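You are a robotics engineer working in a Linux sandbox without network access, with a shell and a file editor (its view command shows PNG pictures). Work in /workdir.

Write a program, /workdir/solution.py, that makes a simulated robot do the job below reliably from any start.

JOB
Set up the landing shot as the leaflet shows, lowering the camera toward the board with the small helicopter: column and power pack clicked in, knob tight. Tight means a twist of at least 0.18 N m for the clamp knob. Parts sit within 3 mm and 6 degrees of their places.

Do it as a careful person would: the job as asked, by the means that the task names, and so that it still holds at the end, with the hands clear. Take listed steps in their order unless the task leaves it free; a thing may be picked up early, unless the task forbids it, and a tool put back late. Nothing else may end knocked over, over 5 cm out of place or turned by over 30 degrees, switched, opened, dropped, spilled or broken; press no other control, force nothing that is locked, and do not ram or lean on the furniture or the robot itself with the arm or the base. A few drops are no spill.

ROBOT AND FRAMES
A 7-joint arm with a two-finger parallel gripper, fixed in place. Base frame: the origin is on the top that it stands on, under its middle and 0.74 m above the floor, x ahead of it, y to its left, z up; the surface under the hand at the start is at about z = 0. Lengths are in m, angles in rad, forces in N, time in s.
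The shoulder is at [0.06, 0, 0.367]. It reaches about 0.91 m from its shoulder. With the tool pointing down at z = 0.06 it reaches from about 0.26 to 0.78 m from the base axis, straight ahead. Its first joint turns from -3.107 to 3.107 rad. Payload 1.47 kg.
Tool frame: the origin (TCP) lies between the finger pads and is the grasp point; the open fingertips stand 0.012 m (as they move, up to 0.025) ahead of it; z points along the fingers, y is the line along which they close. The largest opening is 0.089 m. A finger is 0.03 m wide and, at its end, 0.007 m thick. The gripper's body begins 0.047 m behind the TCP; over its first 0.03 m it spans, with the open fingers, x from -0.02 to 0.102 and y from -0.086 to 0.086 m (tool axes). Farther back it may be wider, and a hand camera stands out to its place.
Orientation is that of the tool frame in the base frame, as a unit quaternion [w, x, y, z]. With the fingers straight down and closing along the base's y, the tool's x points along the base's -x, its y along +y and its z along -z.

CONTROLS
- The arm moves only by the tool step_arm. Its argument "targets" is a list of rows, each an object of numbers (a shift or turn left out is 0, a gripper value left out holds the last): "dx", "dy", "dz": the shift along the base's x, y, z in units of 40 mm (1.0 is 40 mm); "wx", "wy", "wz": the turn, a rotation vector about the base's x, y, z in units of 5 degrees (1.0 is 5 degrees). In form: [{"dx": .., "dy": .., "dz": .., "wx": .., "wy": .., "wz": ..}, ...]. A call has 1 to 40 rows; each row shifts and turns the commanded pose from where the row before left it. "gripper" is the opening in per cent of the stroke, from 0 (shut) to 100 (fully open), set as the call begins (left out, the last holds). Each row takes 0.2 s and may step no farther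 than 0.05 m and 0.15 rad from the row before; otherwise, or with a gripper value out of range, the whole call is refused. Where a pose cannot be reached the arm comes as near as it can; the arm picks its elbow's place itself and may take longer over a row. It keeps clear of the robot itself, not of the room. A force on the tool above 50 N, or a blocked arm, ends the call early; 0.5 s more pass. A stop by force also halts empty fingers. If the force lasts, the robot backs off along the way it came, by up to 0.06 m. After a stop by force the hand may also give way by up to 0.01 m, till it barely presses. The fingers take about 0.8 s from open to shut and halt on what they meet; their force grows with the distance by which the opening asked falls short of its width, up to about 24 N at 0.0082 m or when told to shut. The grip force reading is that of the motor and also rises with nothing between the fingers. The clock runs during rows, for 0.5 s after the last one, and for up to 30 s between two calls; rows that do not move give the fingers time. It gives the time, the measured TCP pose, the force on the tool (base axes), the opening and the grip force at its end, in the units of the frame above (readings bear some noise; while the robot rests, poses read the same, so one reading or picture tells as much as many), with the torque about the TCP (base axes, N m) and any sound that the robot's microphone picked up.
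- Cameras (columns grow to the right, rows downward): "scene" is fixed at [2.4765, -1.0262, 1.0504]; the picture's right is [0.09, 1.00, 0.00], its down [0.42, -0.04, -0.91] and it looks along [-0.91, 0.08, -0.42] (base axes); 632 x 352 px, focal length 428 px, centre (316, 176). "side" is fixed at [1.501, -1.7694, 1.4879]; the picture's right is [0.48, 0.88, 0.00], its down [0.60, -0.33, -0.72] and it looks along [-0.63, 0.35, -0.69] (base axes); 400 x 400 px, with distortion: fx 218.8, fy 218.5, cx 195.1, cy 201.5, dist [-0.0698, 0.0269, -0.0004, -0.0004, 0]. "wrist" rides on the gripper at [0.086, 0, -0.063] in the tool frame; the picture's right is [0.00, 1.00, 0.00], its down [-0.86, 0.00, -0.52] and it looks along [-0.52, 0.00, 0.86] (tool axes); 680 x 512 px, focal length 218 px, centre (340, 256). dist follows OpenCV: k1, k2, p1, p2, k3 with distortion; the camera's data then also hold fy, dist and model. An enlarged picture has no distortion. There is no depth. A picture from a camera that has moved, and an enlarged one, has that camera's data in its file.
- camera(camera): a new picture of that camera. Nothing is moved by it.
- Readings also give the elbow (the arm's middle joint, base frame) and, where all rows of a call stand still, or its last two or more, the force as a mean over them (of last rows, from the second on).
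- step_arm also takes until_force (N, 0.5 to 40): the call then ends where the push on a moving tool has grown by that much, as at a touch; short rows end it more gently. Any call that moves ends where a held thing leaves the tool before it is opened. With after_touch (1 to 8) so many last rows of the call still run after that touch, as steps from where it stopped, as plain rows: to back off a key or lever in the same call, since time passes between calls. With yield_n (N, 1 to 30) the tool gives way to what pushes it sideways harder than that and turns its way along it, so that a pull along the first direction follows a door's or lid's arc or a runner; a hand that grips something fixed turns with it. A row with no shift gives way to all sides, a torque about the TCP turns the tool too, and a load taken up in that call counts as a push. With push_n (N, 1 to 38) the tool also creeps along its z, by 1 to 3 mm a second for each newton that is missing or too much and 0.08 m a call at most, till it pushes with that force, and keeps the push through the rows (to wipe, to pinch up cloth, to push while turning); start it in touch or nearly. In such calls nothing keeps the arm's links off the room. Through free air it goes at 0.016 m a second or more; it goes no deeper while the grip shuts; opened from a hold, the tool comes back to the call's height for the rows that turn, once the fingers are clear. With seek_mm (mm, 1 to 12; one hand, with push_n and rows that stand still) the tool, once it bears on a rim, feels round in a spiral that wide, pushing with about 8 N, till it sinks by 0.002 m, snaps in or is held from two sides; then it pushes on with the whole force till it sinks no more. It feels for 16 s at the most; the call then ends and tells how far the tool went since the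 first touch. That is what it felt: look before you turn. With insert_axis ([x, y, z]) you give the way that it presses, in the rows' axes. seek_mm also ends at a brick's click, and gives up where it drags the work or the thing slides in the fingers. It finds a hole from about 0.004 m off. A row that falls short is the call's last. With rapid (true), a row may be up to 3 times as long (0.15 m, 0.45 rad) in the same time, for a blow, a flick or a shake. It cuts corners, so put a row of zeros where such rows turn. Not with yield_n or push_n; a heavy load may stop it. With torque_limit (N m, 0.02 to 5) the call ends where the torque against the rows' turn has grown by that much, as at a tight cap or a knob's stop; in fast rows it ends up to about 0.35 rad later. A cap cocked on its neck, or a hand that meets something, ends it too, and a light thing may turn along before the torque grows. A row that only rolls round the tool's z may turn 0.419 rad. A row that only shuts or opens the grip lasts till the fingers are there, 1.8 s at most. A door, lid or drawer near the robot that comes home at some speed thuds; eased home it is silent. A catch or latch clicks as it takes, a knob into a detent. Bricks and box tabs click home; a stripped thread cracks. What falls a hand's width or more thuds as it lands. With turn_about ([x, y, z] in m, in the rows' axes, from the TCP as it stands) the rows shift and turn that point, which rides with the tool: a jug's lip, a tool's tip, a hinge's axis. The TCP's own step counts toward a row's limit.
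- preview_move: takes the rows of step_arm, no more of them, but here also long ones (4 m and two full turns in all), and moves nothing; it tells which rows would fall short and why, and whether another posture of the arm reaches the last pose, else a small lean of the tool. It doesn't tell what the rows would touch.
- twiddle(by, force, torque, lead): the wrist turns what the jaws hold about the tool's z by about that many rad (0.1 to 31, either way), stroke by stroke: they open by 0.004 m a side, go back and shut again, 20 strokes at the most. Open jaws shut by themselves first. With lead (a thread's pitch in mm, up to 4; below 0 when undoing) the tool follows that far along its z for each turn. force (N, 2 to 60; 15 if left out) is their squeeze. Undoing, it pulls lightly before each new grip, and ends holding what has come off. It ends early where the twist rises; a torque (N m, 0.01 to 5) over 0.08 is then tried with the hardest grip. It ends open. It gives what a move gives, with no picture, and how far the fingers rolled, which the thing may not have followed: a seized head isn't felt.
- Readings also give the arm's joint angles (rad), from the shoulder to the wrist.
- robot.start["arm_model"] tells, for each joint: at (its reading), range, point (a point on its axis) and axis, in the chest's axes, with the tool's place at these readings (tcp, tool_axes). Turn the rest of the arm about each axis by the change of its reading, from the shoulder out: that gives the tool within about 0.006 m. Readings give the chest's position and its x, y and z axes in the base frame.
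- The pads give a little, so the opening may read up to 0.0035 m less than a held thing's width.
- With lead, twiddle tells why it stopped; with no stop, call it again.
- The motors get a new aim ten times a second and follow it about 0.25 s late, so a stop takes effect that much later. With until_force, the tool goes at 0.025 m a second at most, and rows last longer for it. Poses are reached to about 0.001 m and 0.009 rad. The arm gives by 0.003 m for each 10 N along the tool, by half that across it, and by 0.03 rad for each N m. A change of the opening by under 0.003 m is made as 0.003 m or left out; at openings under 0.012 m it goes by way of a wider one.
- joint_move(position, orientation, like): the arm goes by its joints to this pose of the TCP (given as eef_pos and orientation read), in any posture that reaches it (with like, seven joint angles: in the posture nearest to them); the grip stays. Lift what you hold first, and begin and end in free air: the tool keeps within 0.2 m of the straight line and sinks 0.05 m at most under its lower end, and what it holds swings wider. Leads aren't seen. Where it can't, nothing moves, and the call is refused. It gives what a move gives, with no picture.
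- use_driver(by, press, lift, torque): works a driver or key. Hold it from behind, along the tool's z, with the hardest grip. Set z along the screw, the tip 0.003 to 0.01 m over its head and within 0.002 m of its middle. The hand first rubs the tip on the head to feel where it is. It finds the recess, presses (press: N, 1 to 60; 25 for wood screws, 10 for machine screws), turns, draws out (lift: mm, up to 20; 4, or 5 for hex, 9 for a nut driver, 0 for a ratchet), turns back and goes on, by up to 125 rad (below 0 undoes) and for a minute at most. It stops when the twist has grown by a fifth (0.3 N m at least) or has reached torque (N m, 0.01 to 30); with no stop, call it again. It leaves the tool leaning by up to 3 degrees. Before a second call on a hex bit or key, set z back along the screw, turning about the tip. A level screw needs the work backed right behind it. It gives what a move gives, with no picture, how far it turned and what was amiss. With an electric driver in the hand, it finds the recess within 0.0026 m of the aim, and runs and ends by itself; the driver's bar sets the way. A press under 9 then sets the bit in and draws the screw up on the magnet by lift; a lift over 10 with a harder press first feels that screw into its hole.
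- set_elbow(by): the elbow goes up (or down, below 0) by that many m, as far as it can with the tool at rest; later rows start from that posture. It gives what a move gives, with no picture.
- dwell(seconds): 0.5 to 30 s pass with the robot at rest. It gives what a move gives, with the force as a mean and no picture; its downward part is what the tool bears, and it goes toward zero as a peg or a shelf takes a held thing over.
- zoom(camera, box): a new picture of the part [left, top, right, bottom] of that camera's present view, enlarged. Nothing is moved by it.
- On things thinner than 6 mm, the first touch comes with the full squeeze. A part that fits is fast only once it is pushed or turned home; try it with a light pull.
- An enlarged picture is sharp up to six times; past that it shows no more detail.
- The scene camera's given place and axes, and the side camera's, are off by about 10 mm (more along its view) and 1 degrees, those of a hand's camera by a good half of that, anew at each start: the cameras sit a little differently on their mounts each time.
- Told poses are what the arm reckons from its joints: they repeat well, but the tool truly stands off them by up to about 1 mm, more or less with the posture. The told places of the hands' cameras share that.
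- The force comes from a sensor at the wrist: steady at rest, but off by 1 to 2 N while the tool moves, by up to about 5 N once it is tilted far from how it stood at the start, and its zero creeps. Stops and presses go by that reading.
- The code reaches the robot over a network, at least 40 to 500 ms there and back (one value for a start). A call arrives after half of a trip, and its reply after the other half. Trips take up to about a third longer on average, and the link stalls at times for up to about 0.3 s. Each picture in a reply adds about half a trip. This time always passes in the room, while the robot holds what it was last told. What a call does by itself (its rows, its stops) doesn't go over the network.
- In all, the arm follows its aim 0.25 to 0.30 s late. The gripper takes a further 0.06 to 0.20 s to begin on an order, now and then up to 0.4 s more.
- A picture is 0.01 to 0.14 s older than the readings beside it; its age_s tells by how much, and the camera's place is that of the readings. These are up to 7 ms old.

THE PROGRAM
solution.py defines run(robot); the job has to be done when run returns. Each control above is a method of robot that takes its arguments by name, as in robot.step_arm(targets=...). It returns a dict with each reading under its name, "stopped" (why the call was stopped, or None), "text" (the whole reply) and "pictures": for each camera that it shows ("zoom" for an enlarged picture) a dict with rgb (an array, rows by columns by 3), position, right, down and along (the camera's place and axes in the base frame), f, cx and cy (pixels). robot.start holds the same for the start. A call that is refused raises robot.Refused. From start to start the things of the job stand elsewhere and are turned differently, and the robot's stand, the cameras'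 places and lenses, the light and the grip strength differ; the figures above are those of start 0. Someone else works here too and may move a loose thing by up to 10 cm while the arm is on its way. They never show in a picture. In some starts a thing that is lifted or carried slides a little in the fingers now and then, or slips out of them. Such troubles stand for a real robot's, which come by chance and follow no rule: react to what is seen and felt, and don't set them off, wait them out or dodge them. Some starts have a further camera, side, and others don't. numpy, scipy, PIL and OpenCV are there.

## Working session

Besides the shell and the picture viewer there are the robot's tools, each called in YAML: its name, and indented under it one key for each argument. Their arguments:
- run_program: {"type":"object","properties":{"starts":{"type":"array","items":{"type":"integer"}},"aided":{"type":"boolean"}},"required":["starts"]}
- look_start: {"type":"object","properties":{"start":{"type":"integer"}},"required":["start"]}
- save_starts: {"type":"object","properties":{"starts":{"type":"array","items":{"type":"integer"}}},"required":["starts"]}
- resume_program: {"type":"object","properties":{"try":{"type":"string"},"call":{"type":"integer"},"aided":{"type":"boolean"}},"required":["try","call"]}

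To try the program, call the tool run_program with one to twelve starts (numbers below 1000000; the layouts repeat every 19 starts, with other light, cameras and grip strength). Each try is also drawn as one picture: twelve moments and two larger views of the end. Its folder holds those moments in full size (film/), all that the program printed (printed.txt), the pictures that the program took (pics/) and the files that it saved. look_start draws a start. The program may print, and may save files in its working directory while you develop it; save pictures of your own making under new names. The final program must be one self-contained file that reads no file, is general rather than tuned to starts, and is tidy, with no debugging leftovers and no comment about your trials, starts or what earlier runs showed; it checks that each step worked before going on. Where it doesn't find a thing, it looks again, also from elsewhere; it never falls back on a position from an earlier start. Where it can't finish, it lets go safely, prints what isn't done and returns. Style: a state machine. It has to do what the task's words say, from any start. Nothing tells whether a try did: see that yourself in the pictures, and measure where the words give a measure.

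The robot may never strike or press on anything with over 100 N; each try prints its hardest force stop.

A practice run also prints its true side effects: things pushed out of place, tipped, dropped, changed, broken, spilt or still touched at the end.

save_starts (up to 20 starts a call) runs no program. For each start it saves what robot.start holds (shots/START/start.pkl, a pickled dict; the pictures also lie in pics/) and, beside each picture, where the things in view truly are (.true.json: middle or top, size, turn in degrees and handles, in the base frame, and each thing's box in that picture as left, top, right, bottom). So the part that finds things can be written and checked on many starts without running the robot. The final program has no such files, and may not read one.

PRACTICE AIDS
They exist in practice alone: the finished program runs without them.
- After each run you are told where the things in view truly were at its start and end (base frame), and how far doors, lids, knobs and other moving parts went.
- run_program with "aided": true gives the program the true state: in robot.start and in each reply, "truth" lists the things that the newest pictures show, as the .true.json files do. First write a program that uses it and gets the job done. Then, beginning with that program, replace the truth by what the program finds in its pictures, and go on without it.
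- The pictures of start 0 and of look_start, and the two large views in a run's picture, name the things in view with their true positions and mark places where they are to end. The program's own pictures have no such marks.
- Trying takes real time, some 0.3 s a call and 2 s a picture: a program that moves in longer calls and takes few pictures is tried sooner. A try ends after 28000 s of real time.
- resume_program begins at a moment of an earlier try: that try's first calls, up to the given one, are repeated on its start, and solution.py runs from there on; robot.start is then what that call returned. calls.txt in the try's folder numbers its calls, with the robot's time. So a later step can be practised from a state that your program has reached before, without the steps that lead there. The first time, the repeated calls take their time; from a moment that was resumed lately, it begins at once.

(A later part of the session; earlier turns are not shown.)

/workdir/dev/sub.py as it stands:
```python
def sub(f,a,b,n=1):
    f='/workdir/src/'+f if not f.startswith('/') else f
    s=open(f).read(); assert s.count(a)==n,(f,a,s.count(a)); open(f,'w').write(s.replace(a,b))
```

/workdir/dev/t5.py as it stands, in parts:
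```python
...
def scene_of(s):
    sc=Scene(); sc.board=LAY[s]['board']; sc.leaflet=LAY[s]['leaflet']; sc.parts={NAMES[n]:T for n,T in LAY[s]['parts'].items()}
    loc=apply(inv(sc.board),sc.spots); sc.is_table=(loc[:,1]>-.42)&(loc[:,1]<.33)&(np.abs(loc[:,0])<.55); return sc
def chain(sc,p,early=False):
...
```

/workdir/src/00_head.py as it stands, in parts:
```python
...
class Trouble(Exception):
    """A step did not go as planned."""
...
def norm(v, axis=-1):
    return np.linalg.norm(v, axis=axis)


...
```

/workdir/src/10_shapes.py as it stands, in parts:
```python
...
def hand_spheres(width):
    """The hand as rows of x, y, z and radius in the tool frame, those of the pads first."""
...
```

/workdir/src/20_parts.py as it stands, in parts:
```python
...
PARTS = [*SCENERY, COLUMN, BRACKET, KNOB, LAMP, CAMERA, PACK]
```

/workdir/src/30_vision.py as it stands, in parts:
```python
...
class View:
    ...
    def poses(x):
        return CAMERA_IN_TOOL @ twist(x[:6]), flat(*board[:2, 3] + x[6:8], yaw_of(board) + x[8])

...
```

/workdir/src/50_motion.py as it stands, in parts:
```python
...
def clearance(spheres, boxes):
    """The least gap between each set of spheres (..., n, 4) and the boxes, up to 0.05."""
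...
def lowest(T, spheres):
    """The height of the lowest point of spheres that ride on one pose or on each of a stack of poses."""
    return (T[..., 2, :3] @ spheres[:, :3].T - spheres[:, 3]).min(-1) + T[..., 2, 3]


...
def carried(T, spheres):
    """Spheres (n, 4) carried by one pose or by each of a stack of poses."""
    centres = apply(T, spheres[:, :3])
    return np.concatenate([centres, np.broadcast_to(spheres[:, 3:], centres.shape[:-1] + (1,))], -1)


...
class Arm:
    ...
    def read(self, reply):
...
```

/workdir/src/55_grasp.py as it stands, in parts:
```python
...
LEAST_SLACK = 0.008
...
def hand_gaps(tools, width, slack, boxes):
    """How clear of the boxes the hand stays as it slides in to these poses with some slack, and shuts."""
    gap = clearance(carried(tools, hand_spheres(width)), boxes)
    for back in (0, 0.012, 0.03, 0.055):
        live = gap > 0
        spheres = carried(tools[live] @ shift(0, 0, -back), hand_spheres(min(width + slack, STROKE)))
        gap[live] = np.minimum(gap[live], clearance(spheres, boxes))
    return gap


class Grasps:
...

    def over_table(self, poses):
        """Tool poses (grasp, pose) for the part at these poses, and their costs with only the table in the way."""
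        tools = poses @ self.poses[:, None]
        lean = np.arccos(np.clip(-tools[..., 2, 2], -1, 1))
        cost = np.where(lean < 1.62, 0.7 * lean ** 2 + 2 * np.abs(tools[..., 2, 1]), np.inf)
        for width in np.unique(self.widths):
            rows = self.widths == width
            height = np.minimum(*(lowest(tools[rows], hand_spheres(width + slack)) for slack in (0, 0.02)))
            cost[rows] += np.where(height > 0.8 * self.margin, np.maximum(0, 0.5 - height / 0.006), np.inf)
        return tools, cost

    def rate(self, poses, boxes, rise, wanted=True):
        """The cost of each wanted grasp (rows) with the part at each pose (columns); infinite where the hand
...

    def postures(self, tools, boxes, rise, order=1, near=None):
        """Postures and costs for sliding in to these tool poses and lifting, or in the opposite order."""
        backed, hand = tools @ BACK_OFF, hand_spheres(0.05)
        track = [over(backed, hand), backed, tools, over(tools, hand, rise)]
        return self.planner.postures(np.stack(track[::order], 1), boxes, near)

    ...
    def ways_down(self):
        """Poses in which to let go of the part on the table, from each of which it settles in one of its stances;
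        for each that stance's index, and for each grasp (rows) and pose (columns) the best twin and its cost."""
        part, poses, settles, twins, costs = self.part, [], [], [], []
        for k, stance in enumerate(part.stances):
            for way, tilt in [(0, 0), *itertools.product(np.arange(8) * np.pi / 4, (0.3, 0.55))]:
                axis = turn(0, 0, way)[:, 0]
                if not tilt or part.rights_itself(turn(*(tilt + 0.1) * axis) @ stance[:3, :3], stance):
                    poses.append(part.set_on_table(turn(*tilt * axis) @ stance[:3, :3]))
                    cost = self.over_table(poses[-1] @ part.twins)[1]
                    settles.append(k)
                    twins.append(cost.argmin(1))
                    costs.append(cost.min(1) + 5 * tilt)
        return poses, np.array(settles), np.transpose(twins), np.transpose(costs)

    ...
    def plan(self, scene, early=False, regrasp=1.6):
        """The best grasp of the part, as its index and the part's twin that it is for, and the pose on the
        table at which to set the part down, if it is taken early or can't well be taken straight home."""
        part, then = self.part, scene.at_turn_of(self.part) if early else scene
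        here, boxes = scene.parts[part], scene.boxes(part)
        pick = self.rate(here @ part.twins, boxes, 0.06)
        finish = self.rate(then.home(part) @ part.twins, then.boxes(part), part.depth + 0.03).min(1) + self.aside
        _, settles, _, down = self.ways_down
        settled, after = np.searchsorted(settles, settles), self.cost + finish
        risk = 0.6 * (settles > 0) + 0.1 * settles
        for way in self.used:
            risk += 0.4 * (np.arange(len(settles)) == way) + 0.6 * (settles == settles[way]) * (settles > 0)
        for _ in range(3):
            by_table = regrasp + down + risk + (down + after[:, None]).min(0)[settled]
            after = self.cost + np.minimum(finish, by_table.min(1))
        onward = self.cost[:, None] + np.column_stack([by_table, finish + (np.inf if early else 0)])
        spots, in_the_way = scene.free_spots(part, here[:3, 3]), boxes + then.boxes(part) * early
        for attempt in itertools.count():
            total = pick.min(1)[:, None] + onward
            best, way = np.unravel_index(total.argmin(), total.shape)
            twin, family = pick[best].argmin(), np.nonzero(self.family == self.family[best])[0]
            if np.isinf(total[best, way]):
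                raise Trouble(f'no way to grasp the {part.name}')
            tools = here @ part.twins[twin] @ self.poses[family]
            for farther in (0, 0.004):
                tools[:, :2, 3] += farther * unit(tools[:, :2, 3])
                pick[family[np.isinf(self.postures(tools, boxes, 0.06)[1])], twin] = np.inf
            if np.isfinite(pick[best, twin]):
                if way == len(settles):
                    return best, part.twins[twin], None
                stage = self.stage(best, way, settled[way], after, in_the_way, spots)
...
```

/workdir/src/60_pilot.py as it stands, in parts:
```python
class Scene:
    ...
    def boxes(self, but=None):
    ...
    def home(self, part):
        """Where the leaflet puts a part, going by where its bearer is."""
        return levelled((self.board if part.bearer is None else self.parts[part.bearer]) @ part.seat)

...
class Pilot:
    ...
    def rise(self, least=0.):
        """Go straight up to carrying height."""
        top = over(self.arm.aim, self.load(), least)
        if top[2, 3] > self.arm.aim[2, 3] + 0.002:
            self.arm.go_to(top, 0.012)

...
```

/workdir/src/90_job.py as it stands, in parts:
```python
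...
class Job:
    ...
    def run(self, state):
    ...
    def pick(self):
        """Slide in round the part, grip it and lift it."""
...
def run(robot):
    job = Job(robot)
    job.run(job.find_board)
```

run_program:
  starts: [109,110,111,112,113,114,115,116,117,118,119,120]
  aided: true

```text
start 109: the program did not end by itself; ended at 410 s after 221 calls; force stops 0; side effects: none; picture: runs/035_start109/film.png
truly, at the start (base frame, m): black boulder middle [0.241, 0.182, 0.015], turned 38.0 degrees; white boulder middle [0.169, 0.117, 0.015], turned 81.0 degrees; small helicopter middle [0.198, 0.31, 0.035], turned -42.0 degrees; camera bracket middle [0.557, 0.086, 0.009], turned 76.0 degrees; ring lamp middle [0.725, 0.279, 0.017], turned -54.0 degrees; descent camera middle [0.765, 0.071, 0.038], turned -111.0 degrees; column middle [0.302, 0.004, 0.015], turned -100.0 degrees; clamp knob middle [0.652, 0.202, 0.009], turned -153.0 degrees; power pack middle [0.417, 0.072, 0.01], turned 112.0 degrees
truly, at the end (base frame, m): black boulder middle [0.383, 0.2, 0.033], turned 0.0 degrees; white boulder middle [0.558, 0.255, 0.033], turned -1.0 degrees; small helicopter middle [0.471, 0.215, 0.053], turned 0.0 degrees; camera bracket middle [0.47, 0.261, 0.164], turned 0.0 degrees; ring lamp middle [0.725, 0.279, 0.017], turned -54.0 degrees; descent camera middle [0.765, 0.071, 0.038], turned -111.0 degrees; column middle [0.47, 0.32, 0.104], turned 180.0 degrees; clamp knob middle [0.652, 0.202, 0.009], turned -153.0 degrees; power pack middle [0.417, 0.072, 0.01], turned 112.0 degrees; camera rig leaflet middle [0.542, 0.46, 0.133], turned 0.0 degrees

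start 110: the program ran to its end; ended at 988 s after 405 calls; force stops 0; side effects: none; picture: runs/035_start110/film.png
truly, at the start (base frame, m): black boulder middle [0.315, 0.054, 0.015], turned 56.0 degrees; white boulder middle [0.106, 0.259, 0.015], turned 84.0 degrees; small helicopter middle [0.248, 0.178, 0.035], turned 132.0 degrees; camera bracket middle [0.742, 0.355, 0.009], turned 67.0 degrees; ring lamp middle [0.65, 0.074, 0.017], turned 88.0 degrees; descent camera middle [0.616, 0.191, 0.038], turned -113.0 degrees; column middle [0.231, 0.389, 0.015], turned -134.0 degrees; clamp knob middle [0.449, 0.135, 0.009], turned 109.0 degrees; power pack middle [0.778, 0.251, 0.01], turned -119.0 degrees; camera rig leaflet middle [0.407, 0.568, 0.133], turned 0.0 degrees
truly, at the end (base frame, m): black boulder middle [0.333, 0.25, 0.033], turned 0.0 degrees; white boulder middle [0.508, 0.305, 0.033], turned -1.0 degrees; small helicopter middle [0.42, 0.266, 0.053], turned 0.0 degrees; camera bracket middle [0.42, 0.311, 0.167], turned 0.0 degrees; ring lamp middle [0.421, 0.265, 0.171], turned 120.0 degrees; descent camera middle [0.421, 0.265, 0.194], turned -178.0 degrees; column middle [0.42, 0.37, 0.104], turned 180.0 degrees; clamp knob middle [0.42, 0.37, 0.185], turned 142.0 degrees; power pack middle [0.421, 0.264, 0.235], turned -178.0 degrees
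pick: the arm was stopped: stopped in row 7: the held thing left the tool; the commanded pose is now the measured one
The landing shot is set up.
end t 980.1 calls 399 cpu 155 troubles 1

start 111: the program ran to its end; ended at 1100 s after 500 calls; force stops 1, the hardest at 50 N; side effects: none; picture: runs/035_start111/film.png
truly, at the start (base frame, m): black boulder middle [0.602, 0.305, 0.015], turned -141.0 degrees; white boulder middle [0.601, 0.472, 0.015], turned -70.0 degrees; small helicopter middle [0.756, 0.347, 0.035], turned -97.0 degrees; camera bracket middle [0.38, -0.193, 0.009], turned 93.0 degrees; ring lamp middle [0.214, -0.205, 0.017], turned -113.0 degrees; descent camera middle [0.393, 0.38, 0.038], turned -38.0 degrees; column middle [0.656, 0.247, 0.086], turned -151.0 degrees; clamp knob middle [0.247, 0.199, 0.009], turned 49.0 degrees; camera rig leaflet middle [0.639, -0.014, 0.133], turned -137.0 degrees
truly, at the end (base frame, m): black boulder middle [0.473, 0.261, 0.033], turned -135.0 degrees; white boulder middle [0.388, 0.098, 0.033], turned -131.0 degrees; small helicopter middle [0.421, 0.187, 0.053], turned 45.0 degrees; camera bracket middle [0.453, 0.154, 0.167], turned -135.0 degrees; ring lamp middle [0.421, 0.188, 0.171], turned -17.0 degrees; descent camera middle [0.421, 0.188, 0.194], turned -135.0 degrees; column middle [0.495, 0.113, 0.104], turned 135.0 degrees; clamp knob middle [0.495, 0.113, 0.185], turned -102.0 degrees; power pack middle [0.421, 0.188, 0.235], turned 45.0 degrees; camera rig leaflet middle [0.639, -0.014, 0.133], turned -137.0 degrees
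The landing shot is set up.
end t 1095.9 calls 499 cpu 171 troubles 0

start 112: the program ran to its end; ended at 728 s after 347 calls; force stops 0; side effects: none; picture: runs/035_start112/film.png
truly, at the start (base frame, m): black boulder middle [0.313, 0.035, 0.015], turned 18.0 degrees; white boulder middle [0.179, 0.098, 0.015], turned 96.0 degrees; small helicopter middle [0.227, 0.214, 0.035], turned 9.0 degrees; camera bracket middle [0.777, 0.224, 0.009], turned -83.0 degrees; ring lamp middle [0.608, -0.018, 0.017], turned 24.0 degrees; descent camera middle [0.802, -0.028, 0.038], turned 21.0 degrees; column middle [0.291, 0.312, 0.015], turned 16.0 degrees; clamp knob middle [0.638, 0.065, 0.009], turned 179.0 degrees; power pack middle [0.691, 0.144, 0.01], turned 106.0 degrees
truly, at the end (base frame, m): black boulder middle [0.384, 0.149, 0.033], turned 0.0 degrees; white boulder middle [0.557, 0.205, 0.033], turned -1.0 degrees; small helicopter middle [0.471, 0.165, 0.053], turned 0.0 degrees; camera bracket middle [0.47, 0.211, 0.167], turned 0.0 degrees; ring lamp middle [0.47, 0.165, 0.171], turned 48.0 degrees; descent camera middle [0.47, 0.166, 0.194], turned 1.0 degrees; column middle [0.47, 0.27, 0.104], turned 180.0 degrees; clamp knob middle [0.47, 0.27, 0.185], turned -164.0 degrees; power pack middle [0.47, 0.166, 0.236], turned -180.0 degrees; camera rig leaflet middle [0.48, 0.471, 0.133], turned 0.0 degrees
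The landing shot is set up.
end t 725.5 calls 344 cpu 134 troubles 0

start 113: the program ran to its end; ended at 915 s after 420 calls; force stops 0; side effects: none; picture: runs/035_start113/film.png
truly, at the start (base frame, m): black boulder middle [0.275, -0.013, 0.015], turned 52.0 degrees; white boulder middle [0.154, 0.009, 0.015], turned 74.0 degrees; small helicopter middle [0.199, 0.198, 0.035], turned -166.0 degrees; camera bracket middle [0.723, 0.305, 0.009], turned 94.0 degrees; ring lamp middle [0.483, -0.043, 0.017], turned -15.0 degrees; descent camera middle [0.817, 0.052, 0.038], turned 170.0 degrees; column middle [0.147, 0.343, 0.015], turned -88.0 degrees; clamp knob middle [0.438, 0.059, 0.009], turned -94.0 degrees; power pack middle [0.361, 0.331, 0.01], turned 169.0 degrees; camera rig leaflet middle [0.432, 0.47, 0.133], turned 0.0 degrees
truly, at the end (base frame, m): black boulder middle [0.334, 0.15, 0.033], turned 0.0 degrees; white boulder middle [0.508, 0.205, 0.033], turned -2.0 degrees; small helicopter middle [0.421, 0.165, 0.053], turned -180.0 degrees; camera bracket middle [0.42, 0.211, 0.167], turned 0.0 degrees; ring lamp middle [0.42, 0.165, 0.171], turned 8.0 degrees; descent camera middle [0.421, 0.166, 0.194], turned -179.0 degrees; column middle [0.42, 0.27, 0.104], turned 0.0 degrees; clamp knob middle [0.42, 0.27, 0.185], turned -78.0 degrees; power pack middle [0.421, 0.166, 0.236], turned -179.0 degrees
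The landing shot is set up.
end t 913.1 calls 419 cpu 189 troubles 0

start 114: the program ran to its end; ended at 971 s after 428 calls; force stops 0; side effects: none; picture: runs/035_start114/film.png
truly, at the start (base frame, m): black boulder middle [0.264, 0.121, 0.015], turned 32.0 degrees; white boulder middle [0.185, 0.054, 0.015], turned 82.0 degrees; small helicopter middle [0.52, 0.024, 0.035], turned 128.0 degrees; camera bracket middle [0.811, 0.166, 0.009], turned 110.0 degrees; ring lamp middle [0.717, -0.036, 0.017], turned -70.0 degrees; descent camera middle [0.818, -0.063, 0.038], turned 114.0 degrees; column middle [0.238, 0.257, 0.015], turned -33.0 degrees; clamp knob middle [0.628, 0.052, 0.009], turned -167.0 degrees; power pack middle [0.698, 0.245, 0.01], turned -92.0 degrees; camera rig leaflet middle [0.572, 0.437, 0.133], turned -1.0 degrees
truly, at the end (base frame, m): black boulder middle [0.433, 0.149, 0.033], turned -1.0 degrees; white boulder middle [0.608, 0.205, 0.033], turned -1.0 degrees; small helicopter middle [0.52, 0.165, 0.053], turned 0.0 degrees; camera bracket middle [0.52, 0.211, 0.167], turned 0.0 degrees; ring lamp middle [0.52, 0.165, 0.171], turned -43.0 degrees; descent camera middle [0.521, 0.164, 0.194], turned -178.0 degrees; column middle [0.52, 0.27, 0.104], turned 180.0 degrees; clamp knob middle [0.52, 0.27, 0.185], turned -151.0 degrees; power pack middle [0.521, 0.164, 0.235], turned -179.0 degrees; camera rig leaflet middle [0.572, 0.437, 0.133], turned -1.0 degrees
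set_down: something is under the white boulder
pick: the arm was stopped: stopped in row 4: the held thing left the tool; the commanded pose is now the measured one
The landing shot is set up.
end t 965.3 calls 424 cpu 178 troubles 2

start 115: the program did not end by itself; ended at 463 s after 269 calls; force stops 0; side effects: none; picture: runs/035_start115/film.png
truly, at the start (base frame, m): black boulder middle [0.238, 0.651, 0.015], turned -82.0 degrees; white boulder middle [0.068, 0.678, 0.015], turned -50.0 degrees; small helicopter middle [0.314, 0.625, 0.035], turned 100.0 degrees; camera bracket middle [0.365, 0.145, 0.009], turned -6.0 degrees; ring lamp middle [0.271, 0.205, 0.017], turned -102.0 degrees; descent camera middle [0.089, 0.302, 0.038], turned -51.0 degrees; column middle [0.098, 0.536, 0.015], turned 54.0 degrees; power pack middle [0.477, 0.21, 0.01], turned -63.0 degrees; camera rig leaflet middle [0.542, 0.511, 0.133], turned -97.0 degrees
truly, at the end (base frame, m): black boulder middle [0.25, 0.517, 0.033], turned -91.0 degrees; white boulder middle [0.305, 0.343, 0.033], turned -90.0 degrees; small helicopter middle [0.265, 0.431, 0.053], turned 90.0 degrees; camera bracket middle [0.311, 0.43, 0.164], turned -90.0 degrees; ring lamp middle [0.271, 0.205, 0.017], turned -102.0 degrees; descent camera middle [0.089, 0.302, 0.038], turned -51.0 degrees; column middle [0.37, 0.43, 0.104], turned -90.0 degrees; power pack middle [0.477, 0.21, 0.01], turned -63.0 degrees; camera rig leaflet middle [0.542, 0.511, 0.133], turned -97.0 degrees
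pick: the arm was stopped: stopped in row 8: the held thing left the tool; the commanded pose is now the measured one

start 116: the program ran to its end; ended at 1071 s after 425 calls; force stops 1, the hardest at 50 N; side effects: none; picture: runs/035_start116/film.png
truly, at the start (base frame, m): black boulder middle [0.321, -0.074, 0.015], turned -19.0 degrees; white boulder middle [0.195, -0.058, 0.015], turned 33.0 degrees; small helicopter middle [0.398, -0.023, 0.035], turned 130.0 degrees; camera bracket middle [0.822, -0.262, 0.009], turned -43.0 degrees; ring lamp middle [0.536, -0.452, 0.017], turned 4.0 degrees; descent camera middle [0.365, -0.284, 0.038], turned -63.0 degrees; column middle [0.264, -0.235, 0.015], turned 73.0 degrees; clamp knob middle [0.665, -0.303, 0.009], turned -109.0 degrees; power pack middle [0.617, -0.156, 0.01], turned -45.0 degrees
truly, at the end (base frame, m): black boulder middle [0.376, -0.165, 0.033], turned -47.0 degrees; white boulder middle [0.539, -0.249, 0.033], turned -45.0 degrees; small helicopter middle [0.45, -0.216, 0.053], turned 135.0 degrees; camera bracket middle [0.481, -0.183, 0.167], turned -45.0 degrees; ring lamp middle [0.449, -0.214, 0.171], turned 20.0 degrees; descent camera middle [0.449, -0.214, 0.194], turned -43.0 degrees; column middle [0.523, -0.141, 0.104], turned 135.0 degrees; clamp knob middle [0.523, -0.141, 0.185], turned -105.0 degrees; power pack middle [0.449, -0.214, 0.236], turned 137.0 degrees; camera rig leaflet middle [0.665, -0.012, 0.133], turned -46.0 degrees
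carry: the bracket does not show in the hand
The landing shot is set up.
end t 1063.3 calls 422 cpu 191 troubles 1

start 117: the program ran to its end; ended at 996 s after 427 calls; force stops 0; side effects: none; picture: runs/035_start117/film.png
truly, at the start (base frame, m): black boulder middle [0.26, 0.067, 0.015], turned -11.0 degrees; white boulder middle [0.226, -0.011, 0.015], turned 47.0 degrees; small helicopter middle [0.249, 0.185, 0.035], turned 97.0 degrees; camera bracket middle [0.676, -0.005, 0.009], turned -169.0 degrees; ring lamp middle [0.696, 0.159, 0.017], turned 142.0 degrees; descent camera middle [0.595, 0.036, 0.038], turned 84.0 degrees; column middle [0.111, 0.277, 0.015], turned -157.0 degrees; clamp knob middle [0.374, -0.013, 0.009], turned -158.0 degrees; power pack middle [0.341, 0.048, 0.01], turned 12.0 degrees; camera rig leaflet middle [0.507, 0.443, 0.133], turned 1.0 degrees
truly, at the end (base frame, m): black boulder middle [0.334, 0.15, 0.033], turned -1.0 degrees; white boulder middle [0.508, 0.205, 0.033], turned -1.0 degrees; small helicopter middle [0.421, 0.165, 0.053], turned 0.0 degrees; camera bracket middle [0.42, 0.211, 0.167], turned 0.0 degrees; ring lamp middle [0.421, 0.165, 0.171], turned 157.0 degrees; descent camera middle [0.421, 0.164, 0.194], turned -179.0 degrees; column middle [0.42, 0.27, 0.104], turned 0.0 degrees; clamp knob middle [0.42, 0.27, 0.185], turned -129.0 degrees; power pack middle [0.421, 0.164, 0.235], turned -179.0 degrees; camera rig leaflet middle [0.507, 0.443, 0.133], turned 1.0 degrees
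seat: the white boulder does not go down
The landing shot is set up.
end t 989.9 calls 424 cpu 143 troubles 1

start 118: the program ran to its end; ended at 924 s after 411 calls; force stops 0; side effects: none; picture: runs/035_start118/film.png
truly, at the start (base frame, m): black boulder middle [0.25, 0.105, 0.015], turned 46.0 degrees; white boulder middle [0.171, 0.1, 0.015], turned 83.0 degrees; small helicopter middle [0.287, 0.378, 0.035], turned -77.0 degrees; camera bracket middle [0.723, 0.335, 0.009], turned 92.0 degrees; ring lamp middle [0.722, 0.232, 0.017], turned 58.0 degrees; descent camera middle [0.659, 0.07, 0.038], turned -177.0 degrees; column middle [0.198, 0.28, 0.015], turned 10.0 degrees; clamp knob middle [0.65, 0.138, 0.009], turned -96.0 degrees; power pack middle [0.731, 0.412, 0.01], turned -174.0 degrees
truly, at the end (base frame, m): black boulder middle [0.383, 0.25, 0.033], turned -1.0 degrees; white boulder middle [0.558, 0.304, 0.033], turned 0.0 degrees; small helicopter middle [0.47, 0.265, 0.053], turned 180.0 degrees; camera bracket middle [0.47, 0.311, 0.167], turned 0.0 degrees; ring lamp middle [0.47, 0.265, 0.171], turned 76.0 degrees; descent camera middle [0.47, 0.264, 0.194], turned 180.0 degrees; column middle [0.47, 0.37, 0.104], turned 180.0 degrees; clamp knob middle [0.47, 0.37, 0.185], turned -91.0 degrees; power pack middle [0.47, 0.264, 0.235], turned 180.0 degrees
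pick: the fingers missed the knob
The landing shot is set up.
end t 918.9 calls 406 cpu 163 troubles 1

start 119: the program ran to its end; ended at 1064 s after 531 calls; force stops 0; side effects: none; picture: runs/035_start119/film.png
truly, at the start (base frame, m): black boulder middle [0.199, -0.258, 0.015], turned 13.0 degrees; white boulder middle [0.157, -0.139, 0.015], turned -7.0 degrees; small helicopter middle [0.289, -0.09, 0.035], turned -47.0 degrees; camera bracket middle [0.808, -0.287, 0.009], turned -3.0 degrees; ring lamp middle [0.763, -0.43, 0.017], turned -48.0 degrees; descent camera middle [0.551, -0.448, 0.038], turned 154.0 degrees; column middle [0.373, 0.128, 0.015], turned -164.0 degrees; clamp knob middle [0.543, -0.36, 0.009], turned -23.0 degrees; power pack middle [0.35, -0.381, 0.01], turned -82.0 degrees; camera rig leaflet middle [0.66, -0.004, 0.133], turned -45.0 degrees
truly, at the end (base frame, m): black boulder middle [0.377, -0.165, 0.033], turned -45.0 degrees; white boulder middle [0.539, -0.25, 0.033], turned -46.0 degrees; small helicopter middle [0.449, -0.216, 0.053], turned -45.0 degrees; camera bracket middle [0.482, -0.183, 0.167], turned -45.0 degrees; ring lamp middle [0.45, -0.216, 0.171], turned 79.0 degrees; descent camera middle [0.45, -0.217, 0.194], turned 136.0 degrees; column middle [0.523, -0.141, 0.104], turned 135.0 degrees; clamp knob middle [0.523, -0.141, 0.185], turned -28.0 degrees; power pack middle [0.45, -0.217, 0.236], turned 135.0 degrees; camera rig leaflet middle [0.66, -0.004, 0.133], turned -45.0 degrees
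set_down: something is under the white boulder
seat: the white boulder does not go down
seat: the white boulder does not go down
set_down: something is under the white boulder
set_down: something is under the white boulder
set_down: something is under the white boulder
set_down: something is under the white boulder
set_down: something is under the white boulder
set_down: something is under the white boulder
set_down: something is under the white boulder
The landing shot is set up.
end t 1061.8 calls 530 cpu 245 troubles 10

start 120: the program did not end by itself; ended at 100 s after 51 calls; force stops 0; side effects: none; picture: runs/035_start120/film.png
truly, at the start (base frame, m): black boulder middle [0.379, -0.031, 0.015], turned 27.0 degrees; small helicopter middle [0.19, 0.195, 0.035], turned -26.0 degrees; camera bracket middle [0.762, 0.076, 0.009], turned -175.0 degrees; ring lamp middle [0.755, 0.203, 0.017], turned -157.0 degrees; descent camera middle [0.873, 0.205, 0.038], turned -85.0 degrees; column middle [0.456, 0.062, 0.015], turned 4.0 degrees; clamp knob middle [0.645, 0.001, 0.009], turned -96.0 degrees; power pack middle [0.64, 0.307, 0.01], turned -74.0 degrees; camera rig leaflet middle [0.47, 0.464, 0.133], turned 0.0 degrees
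truly, at the end (base frame, m): black boulder middle [0.382, 0.15, 0.033], turned 1.0 degrees; small helicopter middle [0.19, 0.195, 0.035], turned -26.0 degrees; camera bracket middle [0.762, 0.076, 0.009], turned -175.0 degrees; ring lamp middle [0.755, 0.203, 0.017], turned -157.0 degrees; descent camera middle [0.873, 0.205, 0.038], turned -85.0 degrees; column middle [0.456, 0.062, 0.015], turned 4.0 degrees; clamp knob middle [0.645, 0.001, 0.009], turned -96.0 degrees; camera rig leaflet middle [0.47, 0.464, 0.133], turned 0.0 degrees
```

```bash
cd /workdir; for s in 109 115 120; do echo "--- $s"; tail -5 runs/035_start$s/printed.txt; tail -6 runs/035_start$s/trace.txt | cut -c1-200; tail -2 runs/035_start$s/calls.txt | cut -c1-200; ls runs/035_start$s | grep -v "^[sv][0-9]"; done; cat /tmp/t5.txt; free -g
```

```text
--- 109
   #216 swing [371.4 338.2 258.3] [1.19, 0.31, 0.01, 2.0, -0.82, 1.38, 2.13] off 0.0
   #217 swing [538.8 244.2 322.3] [0.26, 0.46, -0.02, 1.49, 0.51, 1.54, 2.23] off 0.01
   #218 swing [538.5 243.9 288.2] [0.26, 0.49, -0.02, 1.54, 0.52, 1.46, 2.19] off 0.01
  seat v072_check_bracket sup 0.61 change [ 0.6  0.  -0.2] 0.1
  placed bracket 0.7 off [-0.3  1.   0.5] [ 3.5  0.3 -0.3] err [0.6 0.7 1.1] -0.2 tilt 3
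== choose_bracket t 409.7 call 219 cpu 102
218 409.7 s joint_move
219 409.9 s zoom
calls.txt
film
film.png
pics
printed.txt
solution.py
trace.txt
--- 115
pick: the arm was stopped: stopped in row 8: the held thing left the tool; the commanded pose is now the measured one
   #266 swing [323.2 394.4 258.5] [0.84, 0.42, 0.06, 1.67, 0.15, 1.48, -2.1] off 0.05
   #267 swing [289.  503.1 304.1] [1.32, 0.55, 0.05, 1.4, -0.52, 1.56, -2.19] off 0.05
   #268 swing [289.4 503.3 269.2] [1.31, 0.58, 0.06, 1.45, -0.53, 1.49, -2.15] off 0.05
  seat v089_check_bracket sup 0.61 change [ 0.   1.1 -0.2] 0.2
  placed bracket 0.67 off [0.3 0.  1.3] [-0.1 -3.7 -0.1] err [-0.7 -0.5  1.1] 0.0 tilt 4
== choose_bracket t 462.9 call 269 cpu 110
268 462.9 s joint_move
269 463.1 s zoom
calls.txt
film
film.png
pics
printed.txt
solution.py
trace.txt
--- 120
   #48 swing [351.1 227.6 142.9] [0.88, 0.34, -0.01, 2.2, -0.41, 1.12, 1.16] off 0.0
  seat v026_check_black-boulder sup 0.85 change [-0.2  1.1 -0.5] 0.0
   #50 swing [414.3 224.5 144.8] [0.73, 0.44, 0.05, 2.04, -0.48, 1.16, -2.06] off 0.06
  seat v027_check_black-boulder sup 0.78 change [-0.1  1.1 -0.5] 0.1
  placed black boulder 0.74 off [-1.1  0.5  0.6] [ 0.5  2.3 -1.8] err [ 0.6 -0.5  0.9] -2.8 tilt 0
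== choose_black-boulder t 99.4 call 51 cpu 38
50 99.4 s joint_move
51 99.7 s zoom
calls.txt
film
film.png
pics
printed.txt
solution.py
trace.txt
 0 bla 15>15| whi 30>30| hel 0>0| col 49>45| bra 15>15| kno 0>0| lam 0>0| cam 15>15| pow 0>90| 36
 1 bla 0>0| whi 0>0| hel 0>0| col 34>60| bra 0>0| kno 0>0| lam 15>15| cam 0>0| pow 0>90| 90
 2 bla 15>15| whi 15>15| hel 0>0| col 49>45| bra 30>30| kno 0>0| lam 0>0| cam 0>0| pow 0>0* 0>90| 341
 3 bla 15>15| whi 15>15| hel 15>15| col 11>11* 49>45| bra 0>0| kno 0>0| lam 0>0| cam 0>0| pow 0>90| 106
               total        used        free      shared  buff/cache   available
Mem:               3           0           2           0           0           3
Swap:              0           0           0
```

```bash
cd /workdir; ps aux | grep -v "ps aux" | tail -8 | cut -c1-160; dmesg 2>/dev/null | tail -20 | cut -c1-200; cat /sys/fs/cgroup/memory.events /sys/fs/cgroup/memory.max /sys/fs/cgroup/memory.peak 2>/dev/null; free -m; for s in 109 110 111 112 113 114 115 116 117 118 119 120; do echo $s $(stat -c %y runs/035_start$s/v001* | head -1 | cut -c12-19) $(stat -c %y runs/035_start$s/trace.txt | cut -c12-19) $(stat -c %y runs/035_start$s/calls.txt | cut -c12-19); done; stat -c %y /tmp/t5.txt
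```

```text
root      9180  0.1  0.0      0     0 ?        I    00:54   0:00 [kworker/1:2-cgroup_pidlist_destroy]
root      9201  0.0  0.0      0     0 ?        I    00:59   0:00 [kworker/1:1-virtio_vsock]
root      9202  0.0  0.0      0     0 ?        I    01:00   0:00 [kworker/u8:5-ext4-rsv-conversion]
root      9430  0.0  0.0      0     0 ?        I    01:04   0:00 [kworker/0:0]
agent     9435  0.0  0.0   6112  3356 ?        S    01:04   0:00 bash /dev/fd/3
agent     9436  0.0  0.0   5852  2932 ?        S    01:04   0:00 bash /dev/fd/3
agent     9440  0.0  0.0   7696  3316 ?        S    01:04   0:00 tail -8
agent     9441  0.0  0.0   7696  3372 ?        S    01:04   0:00 cut -c1-160
               total        used        free      shared  buff/cache   available
Mem:            3984         387        3060          13         783        3597
Swap:              0           0           0
109 00:40:39 00:51:30 00:00:00
110 00:39:26 00:58:31 00:00:00
111 00:39:19 01:01:32 00:00:00
112 00:39:25 00:56:13 00:00:00
113 00:40:05 01:00:35 00:00:00
114 00:40:10 01:00:46 00:00:00
115 00:39:27 00:51:33 00:00:00
116 00:40:04 01:00:57 00:00:00
117 00:40:43 00:59:49 00:00:00
118 00:40:40 01:00:34 00:00:00
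119 00:40:08 01:03:16 00:00:00
120 00:40:41 00:44:04 00:00:00
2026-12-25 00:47:43.636494340 +0000
```

```bash
cd /workdir; cat > dev/t13.py <<'E'
import tracemalloc,resource
exec(open('/workdir/dev/t5.py').read())
print('rss after setup',resource.getrusage(0).ru_maxrss//1024)
tracemalloc.start()
for s in [int(a) for a in sys.argv[1:]]:
    sc=scene_of(s)
    for p in PARTS:
        if p in sc.parts:
            tracemalloc.reset_peak(); t=time.process_time(); r=chain(sc,p)
            print(s,p.name,len(GR[p].poses),r,'peak MB',tracemalloc.get_traced_memory()[1]>>20,'t %.1f'%(time.process_time()-t),flush=True)
        sc.parts[p]=sc.home(p)
print('rss',resource.getrusage(0).ru_maxrss//1024, len(hand_spheres(.03)))
E
python dev/t13.py 14 6; sed -n 1,83p src/00_head.py | head -40
```

```text
rss after setup 130
14 black boulder 58254  15>15 peak MB 194 t 11.0
14 white boulder 52461  30>30 peak MB 258 t 9.2
14 helicopter 323  0>0 peak MB 133 t 1.3
14 column 1735  49>45 peak MB 142 t 1.7
14 bracket 6698  0>0 peak MB 145 t 3.3
14 knob 2656  0>0 peak MB 750 t 19.0
14 lamp 1035  15>15 peak MB 300 t 8.0
14 camera 1642  0>0 peak MB 156 t 2.1
14 power pack 5768  0>90 peak MB 198 t 4.2
6 black boulder 58254  15>15 peak MB 273 t 5.7
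6 white boulder 52461  60>60* 0>0 peak MB 367 t 18.0
6 helicopter 323  15>15 peak MB 147 t 0.9
6 column 1735  4>4* 49>45 peak MB 164 t 4.4
6 bracket 6698  0>0 peak MB 158 t 2.6
6 knob 2656  0>0 peak MB 759 t 14.9
6 lamp 1035  15>15 peak MB 307 t 5.2
6 camera 1642  30>30 peak MB 162 t 1.8
6 power pack 5768  0>90 peak MB 203 t 3.0
rss 909 103
"""Build the landing shot rig with the hand camera and the wrist force sensor.

The board calibrates the camera. Each part is found by fitting its model to the pictures, picked
with a grasp that is clear both where it lies and where it goes (or turned on the table first),
measured in the hand, seated by feel and checked. The states are the methods of Job.
"""
import collections
import copy
import functools
import itertools

import cv2
import numpy as np
from scipy.optimize import least_squares
from scipy.spatial import ConvexHull
from scipy.spatial.transform import Rotation as Rot

UP = np.array([0., 0., 1.])


class Trouble(Exception):
    """A step did not go as planned."""


class Refusal(Trouble):
    """The robot would not take a call, and has not moved."""


# ------------------------------------------------------------------ frames
def frame(R=None, p=(0, 0, 0)):
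    T = np.eye(4)
    T[:3, 3] = p
    if R is not None:
        T[:3, :3] = R
    return T


def turn(*w):
    return Rot.from_rotvec(w).as_matrix()
```

```bash
cd /workdir; cat > /tmp/e.py <<'E'
exec(open('/workdir/dev/sub.py').read())
sub('55_grasp.py','''    gap = clearance(carried(tools, hand_spheres(width)), boxes)
''','''    if len(tools) > 1000:
        return np.concatenate([hand_gaps(some, width, slack, boxes) for some in np.array_split(tools, 2)])
    gap = clearance(carried(tools, hand_spheres(width)), boxes)
''')
sub('55_grasp.py','''                    twins.append(cost.argmin(1))
                    costs.append(cost.min(1) + 5 * tilt)
''','''                    twins.append(cost.argmin(1).astype(np.int8))
                    costs.append((cost.min(1) + 5 * tilt).astype(np.float32))
''')
sub('55_grasp.py','''        finish = self.rate(then.home(part) @ part.twins, then.boxes(part), part.depth + 0.03).min(1) + self.aside
''','''        finish = self.rate(then.home(part) @ part.twins, then.boxes(part), part.depth + 0.03, np.isfinite(self.aside))
        finish = finish.min(1) + self.aside
''')
E
python /tmp/e.py; cat > /tmp/p.py <<'E'
import cProfile,pstats,sys
exec(open('/workdir/dev/t5.py').read())
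sc=scene_of(6)
def go():
    for p in PARTS:
        if p in sc.parts:
            t=time.process_time(); r=chain(sc,p); print(p.name,r,round(time.process_time()-t,1),GR[p].ways_down[3].shape)
        sc.parts[p]=sc.home(p)
cProfile.run('go()','/tmp/prof'); pstats.Stats('/tmp/prof').sort_stats('cumtime').print_stats(18)
E
python /tmp/p.py | cut -c1-150; python dev/t13.py 6
```

```text
black boulder  15>15 8.2 (58254, 72)
white boulder  60>60* 0>0 16.6 (52461, 80)
helicopter  15>15 0.6 (323, 46)
column  4>4* 49>45 2.7 (1735, 15)
bracket  0>0 2.4 (6698, 41)
knob  0>0 4.1 (2656, 49)
lamp  15>15 4.8 (1035, 50)
camera  30>30 1.4 (1642, 42)
power pack  0>90 2.2 (5768, 60)
Fri Dec 25 01:07:58 2026    /tmp/prof

         6672270 function calls (6672204 primitive calls) in 43.530 seconds

   Ordered by: cumulative time
   List reduced from 215 to 18 due to restriction <18>

   ncalls  tottime  percall  cumtime  percall filename:lineno(function)
        1    0.000    0.000   43.530   43.530 {built-in method builtins.exec}
        1    0.000    0.000   43.530   43.530 <string>:1(<module>)
        1    0.000    0.000   43.530   43.530 /tmp/p.py:4(go)
        9    0.003    0.000   43.529    4.837 <string>:8(chain)
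       11    0.309    0.028   43.525    3.957 /workdir/src/55_grasp.py:154(plan)
       42    0.309    0.007   25.509    0.607 /workdir/src/55_grasp.py:102(rate)
      497    2.850    0.006   20.634    0.042 /workdir/src/55_grasp.py:91(over_table)
    28824    1.467    0.000   17.679    0.001 /workdir/src/55_grasp.py:98(<genexpr>)
        9    0.033    0.004   15.989    1.777 /workdir/src/55_grasp.py:133(ways_down)
  876/810    0.068    0.000   15.145    0.019 /workdir/src/55_grasp.py:25(hand_gaps)
     4561    9.381    0.002   14.995    0.003 /workdir/src/50_motion.py:82(clearance)
    19394    8.476    0.000   14.567    0.001 /workdir/src/50_motion.py:97(lowest)
   383983   11.302    0.000   11.302    0.000 {method 'reduce' of 'numpy.ufunc' objects}
        2    0.010    0.005    9.675    4.837 /workdir/src/55_grasp.py:191(stage)
    29240    0.029    0.000    6.234    0.000 {method 'min' of 'numpy.ndarray' objects}
       89    0.002    0.000    4.308    0.048 /workdir/src/55_grasp.py:127(postures)


rss after setup 131
6 black boulder 58254  15>15 peak MB 150 t 10.9
6 white boulder 52461  60>60* 0>0 peak MB 265 t 22.5
6 helicopter 323  15>15 peak MB 45 t 1.2
6 column 1735  4>4* 49>45 peak MB 62 t 4.5
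6 bracket 6698  0>0 peak MB 52 t 3.7
6 knob 2656  0>0 peak MB 118 t 5.4
6 lamp 1035  15>15 peak MB 84 t 5.9
6 camera 1642  30>30 peak MB 53 t 2.2
6 power pack 5768  0>90 peak MB 60 t 3.2
rss 401 103
```

```bash
cd /workdir; cat > /tmp/e.py <<'E'
exec(open('/workdir/dev/sub.py').read())
s=open('/workdir/src/55_grasp.py').read()
a=s.index('    def over_table('); b=s.index('    def postures(self, tools')
new='''    def over_table(self, poses, rows=slice(None)):
        """Tool poses (grasp, pose) for the part at these poses, and their costs with only the table in the way."""
        tools, widths = poses @ self.poses[rows, None], self.widths[rows, None]
        lean = np.arccos(np.clip(-tools[..., 2, 2], -1, 1))
        cost = np.where(lean < 1.62, 0.7 * lean ** 2 + 2 * np.abs(tools[..., 2, 1]), np.inf)
        for width in np.unique(widths):
            live = np.nonzero((lean < 1.62) & (widths == width))
            height = np.minimum(*(lowest(tools[live], hand_spheres(width + slack)) for slack in (0, 0.02)))
            cost[live] += np.where(height > 0.8 * self.margin, np.maximum(0, 0.5 - height / 0.006), np.inf)
        return tools, cost

    def rate(self, poses, boxes, rise, wanted=True):
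        """The cost of each wanted grasp (rows) with the part at each pose (columns); infinite where the hand
        or the arm can't slide in, shut and lift the part by rise."""
        rows = np.nonzero(np.broadcast_to(wanted, len(self.poses)))[0]
        tools, cost = self.over_table(poses, rows)
        for width in np.unique(self.widths[rows]):
            i, j = np.nonzero(np.isfinite(cost) & (self.widths[rows, None] == width))
            gap = hand_gaps(tools[i, j], width, LEAST_SLACK, boxes)
            cost[i, j] += np.where(gap > self.margin, 1.5 * np.maximum(0, 1 - gap / 0.009) ** 2, np.inf)
        i, j = np.nonzero(np.isfinite(cost))
        tools, cost, i = tools[i, j], cost[i, j], rows[i]
        costs = np.full((len(self.poses), len(poses)), np.inf)
        if len(i):
            group = np.unique(self.family[i] * len(poses) + j, return_inverse=True)[1]
            order = np.lexsort((self.depth[i], group))
            first = np.searchsorted(group[order], np.arange(group.max() + 1))
            shallow, deep = order[first], order[np.r_[first[1:], len(order)] - 1]
            strain = self.postures(tools[deep], boxes, rise)[1][group]
            shallow = shallow[np.isinf(strain[shallow])]
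            if len(shallow):
                strain[shallow] = self.postures(tools[shallow], boxes, rise)[1]
            for T in self.shunned:
                like = np.abs(tools[:, :3, :3] - T[:3, :3]).max((1, 2)) < 0.3
                cost += 1.5 * (like & (norm(tools[:, :3, 3] - T[:3, 3]) < 0.06))
            costs[i, j] = cost + strain
        return costs

'''
open('/workdir/src/55_grasp.py','w').write(s[:a]+new+s[b:])
sub('55_grasp.py','''            by_table = regrasp + down + risk + (down + after[:, None]).min(0)[settled]
''','''            by_table = down + np.float32(regrasp + risk + (down + np.float32(after)[:, None]).min(0)[settled])
''')
sub('55_grasp.py','''        onward = self.cost[:, None] + np.column_stack([by_table, finish + (np.inf if early else 0)])
''','''        onward = np.column_stack([by_table, np.float32(finish + (np.inf if early else 0))])
''')
sub('55_grasp.py','''            total = pick.min(1)[:, None] + onward
            best, way = np.unravel_index(total.argmin(), total.shape)
            twin, family = pick[best].argmin(), np.nonzero(self.family == self.family[best])[0]
            if np.isinf(total[best, way]):
''','''            total = pick.min(1) + self.cost + onward.min(1)
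            best = total.argmin()
            twin, way, family = pick[best].argmin(), onward[best].argmin(), np.nonzero(self.family == self.family[best])[0]
            if np.isinf(total[best]):
''')
sub('55_grasp.py','''            twin, way, family = pick[best].argmin(), onward[best].argmin(), np.nonzero(self.family == self.family[best])[0]
            if np.isinf(total[best]):
                raise Trouble(f'no way to grasp the {part.name}')
''','''            if np.isinf(total[best]):
                raise Trouble(f'no way to grasp the {part.name}')
            twin, way = pick[best].argmin(), onward[best].argmin()
            family = np.nonzero(self.family == self.family[best])[0]
''')
E
python /tmp/e.py; python dev/t13.py 6; grep -n "def hand_spheres" -B3 -A22 src/10_shapes.py
```

```text
rss after setup 130
6 black boulder 58254  15>15 peak MB 54 t 8.6
6 white boulder 52461  60>60* 0>0 peak MB 93 t 11.5
6 helicopter 323  15>15 peak MB 45 t 1.2
6 column 1735  4>4* 49>45 peak MB 49 t 4.3
6 bracket 6698  0>0 peak MB 52 t 3.6
6 knob 2656  0>0 peak MB 118 t 5.2
6 lamp 1035  15>15 peak MB 68 t 6.2
6 camera 1642  30>30 peak MB 53 t 2.5
6 power pack 5768  0>90 peak MB 59 t 3.8
rss 266 103
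137-    return np.sqrt(0.055 ** 2 - (width / 2 - 0.009) ** 2) - 0.0297
138-
139-
140:def hand_spheres(width):
141-    """The hand as rows of x, y, z and radius in the tool frame, those of the pads first."""
142-    half, tip = width / 2, fingertip(width)
143-    finger = [(x, half + y, tip - z, 0.001) for x in (-0.014, -0.007, 0, 0.007, 0.014) for y in (0.001, 0.006)
144-              for z in (0.001, 0.007, 0.014, 0.024, 0.035) if z < 0.002 or abs(x) > 0.01]
145-    finger += [(x, half + 0.009, tip - z, 0.006) for x in (-0.005, 0.005) for z in (0.014, 0.024, 0.034)]
146-    finger += [(0, half + y, tip - z, 0.013) for y, z in ((0.010, 0.044), (0.022, 0.056), (0.031, 0.068))]
147-    finger += [(0, half / 2 + 0.038, -0.075, 0.013)]
148-    body = [(x, y, -0.055, 0.009) for x in (-0.015, 0, 0.015) for y in (-0.043, -0.028, -0.014, 0, 0.014, 0.028, 0.043)]
149-    body += [(0, y, z, r) for y in (-0.022, 0.022) for z, r in ((-0.085, 0.036), (-0.12, 0.043))]
150-    body += [(0, 0, -0.16, 0.058), (0, 0, -0.2, 0.052), (0, 0, -0.24, 0.052),
151-             (0.083, 0, -0.068, 0.029), (0.055, 0, -0.088, 0.016), (-0.05, 0, -0.093, 0.030)]
152-    return np.vstack([np.repeat(finger, 2, axis=0) * np.tile([[1, 1, 1, 1], [1, -1, 1, 1]], (len(finger), 1)), body])
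153-
154-
155-def hand_shape(width):
156-    """What of the hand can hide things from its camera."""
157-    half, tip = 500 * width, 1000 * fingertip(width)
158-    solids = [block(48, 104, -150, -44)]
159-    for side in (-1, 1):
160-        solids += [block(33, 9, tip - 38, tip + 1, 0, side * (half + 3.5)),
161-                   block(24, 10, tip - 38, tip - 6, 0, side * (half + 11)),
162-                   lump([(x, side * y, z) for x in (-14, 14) for y, z in
```

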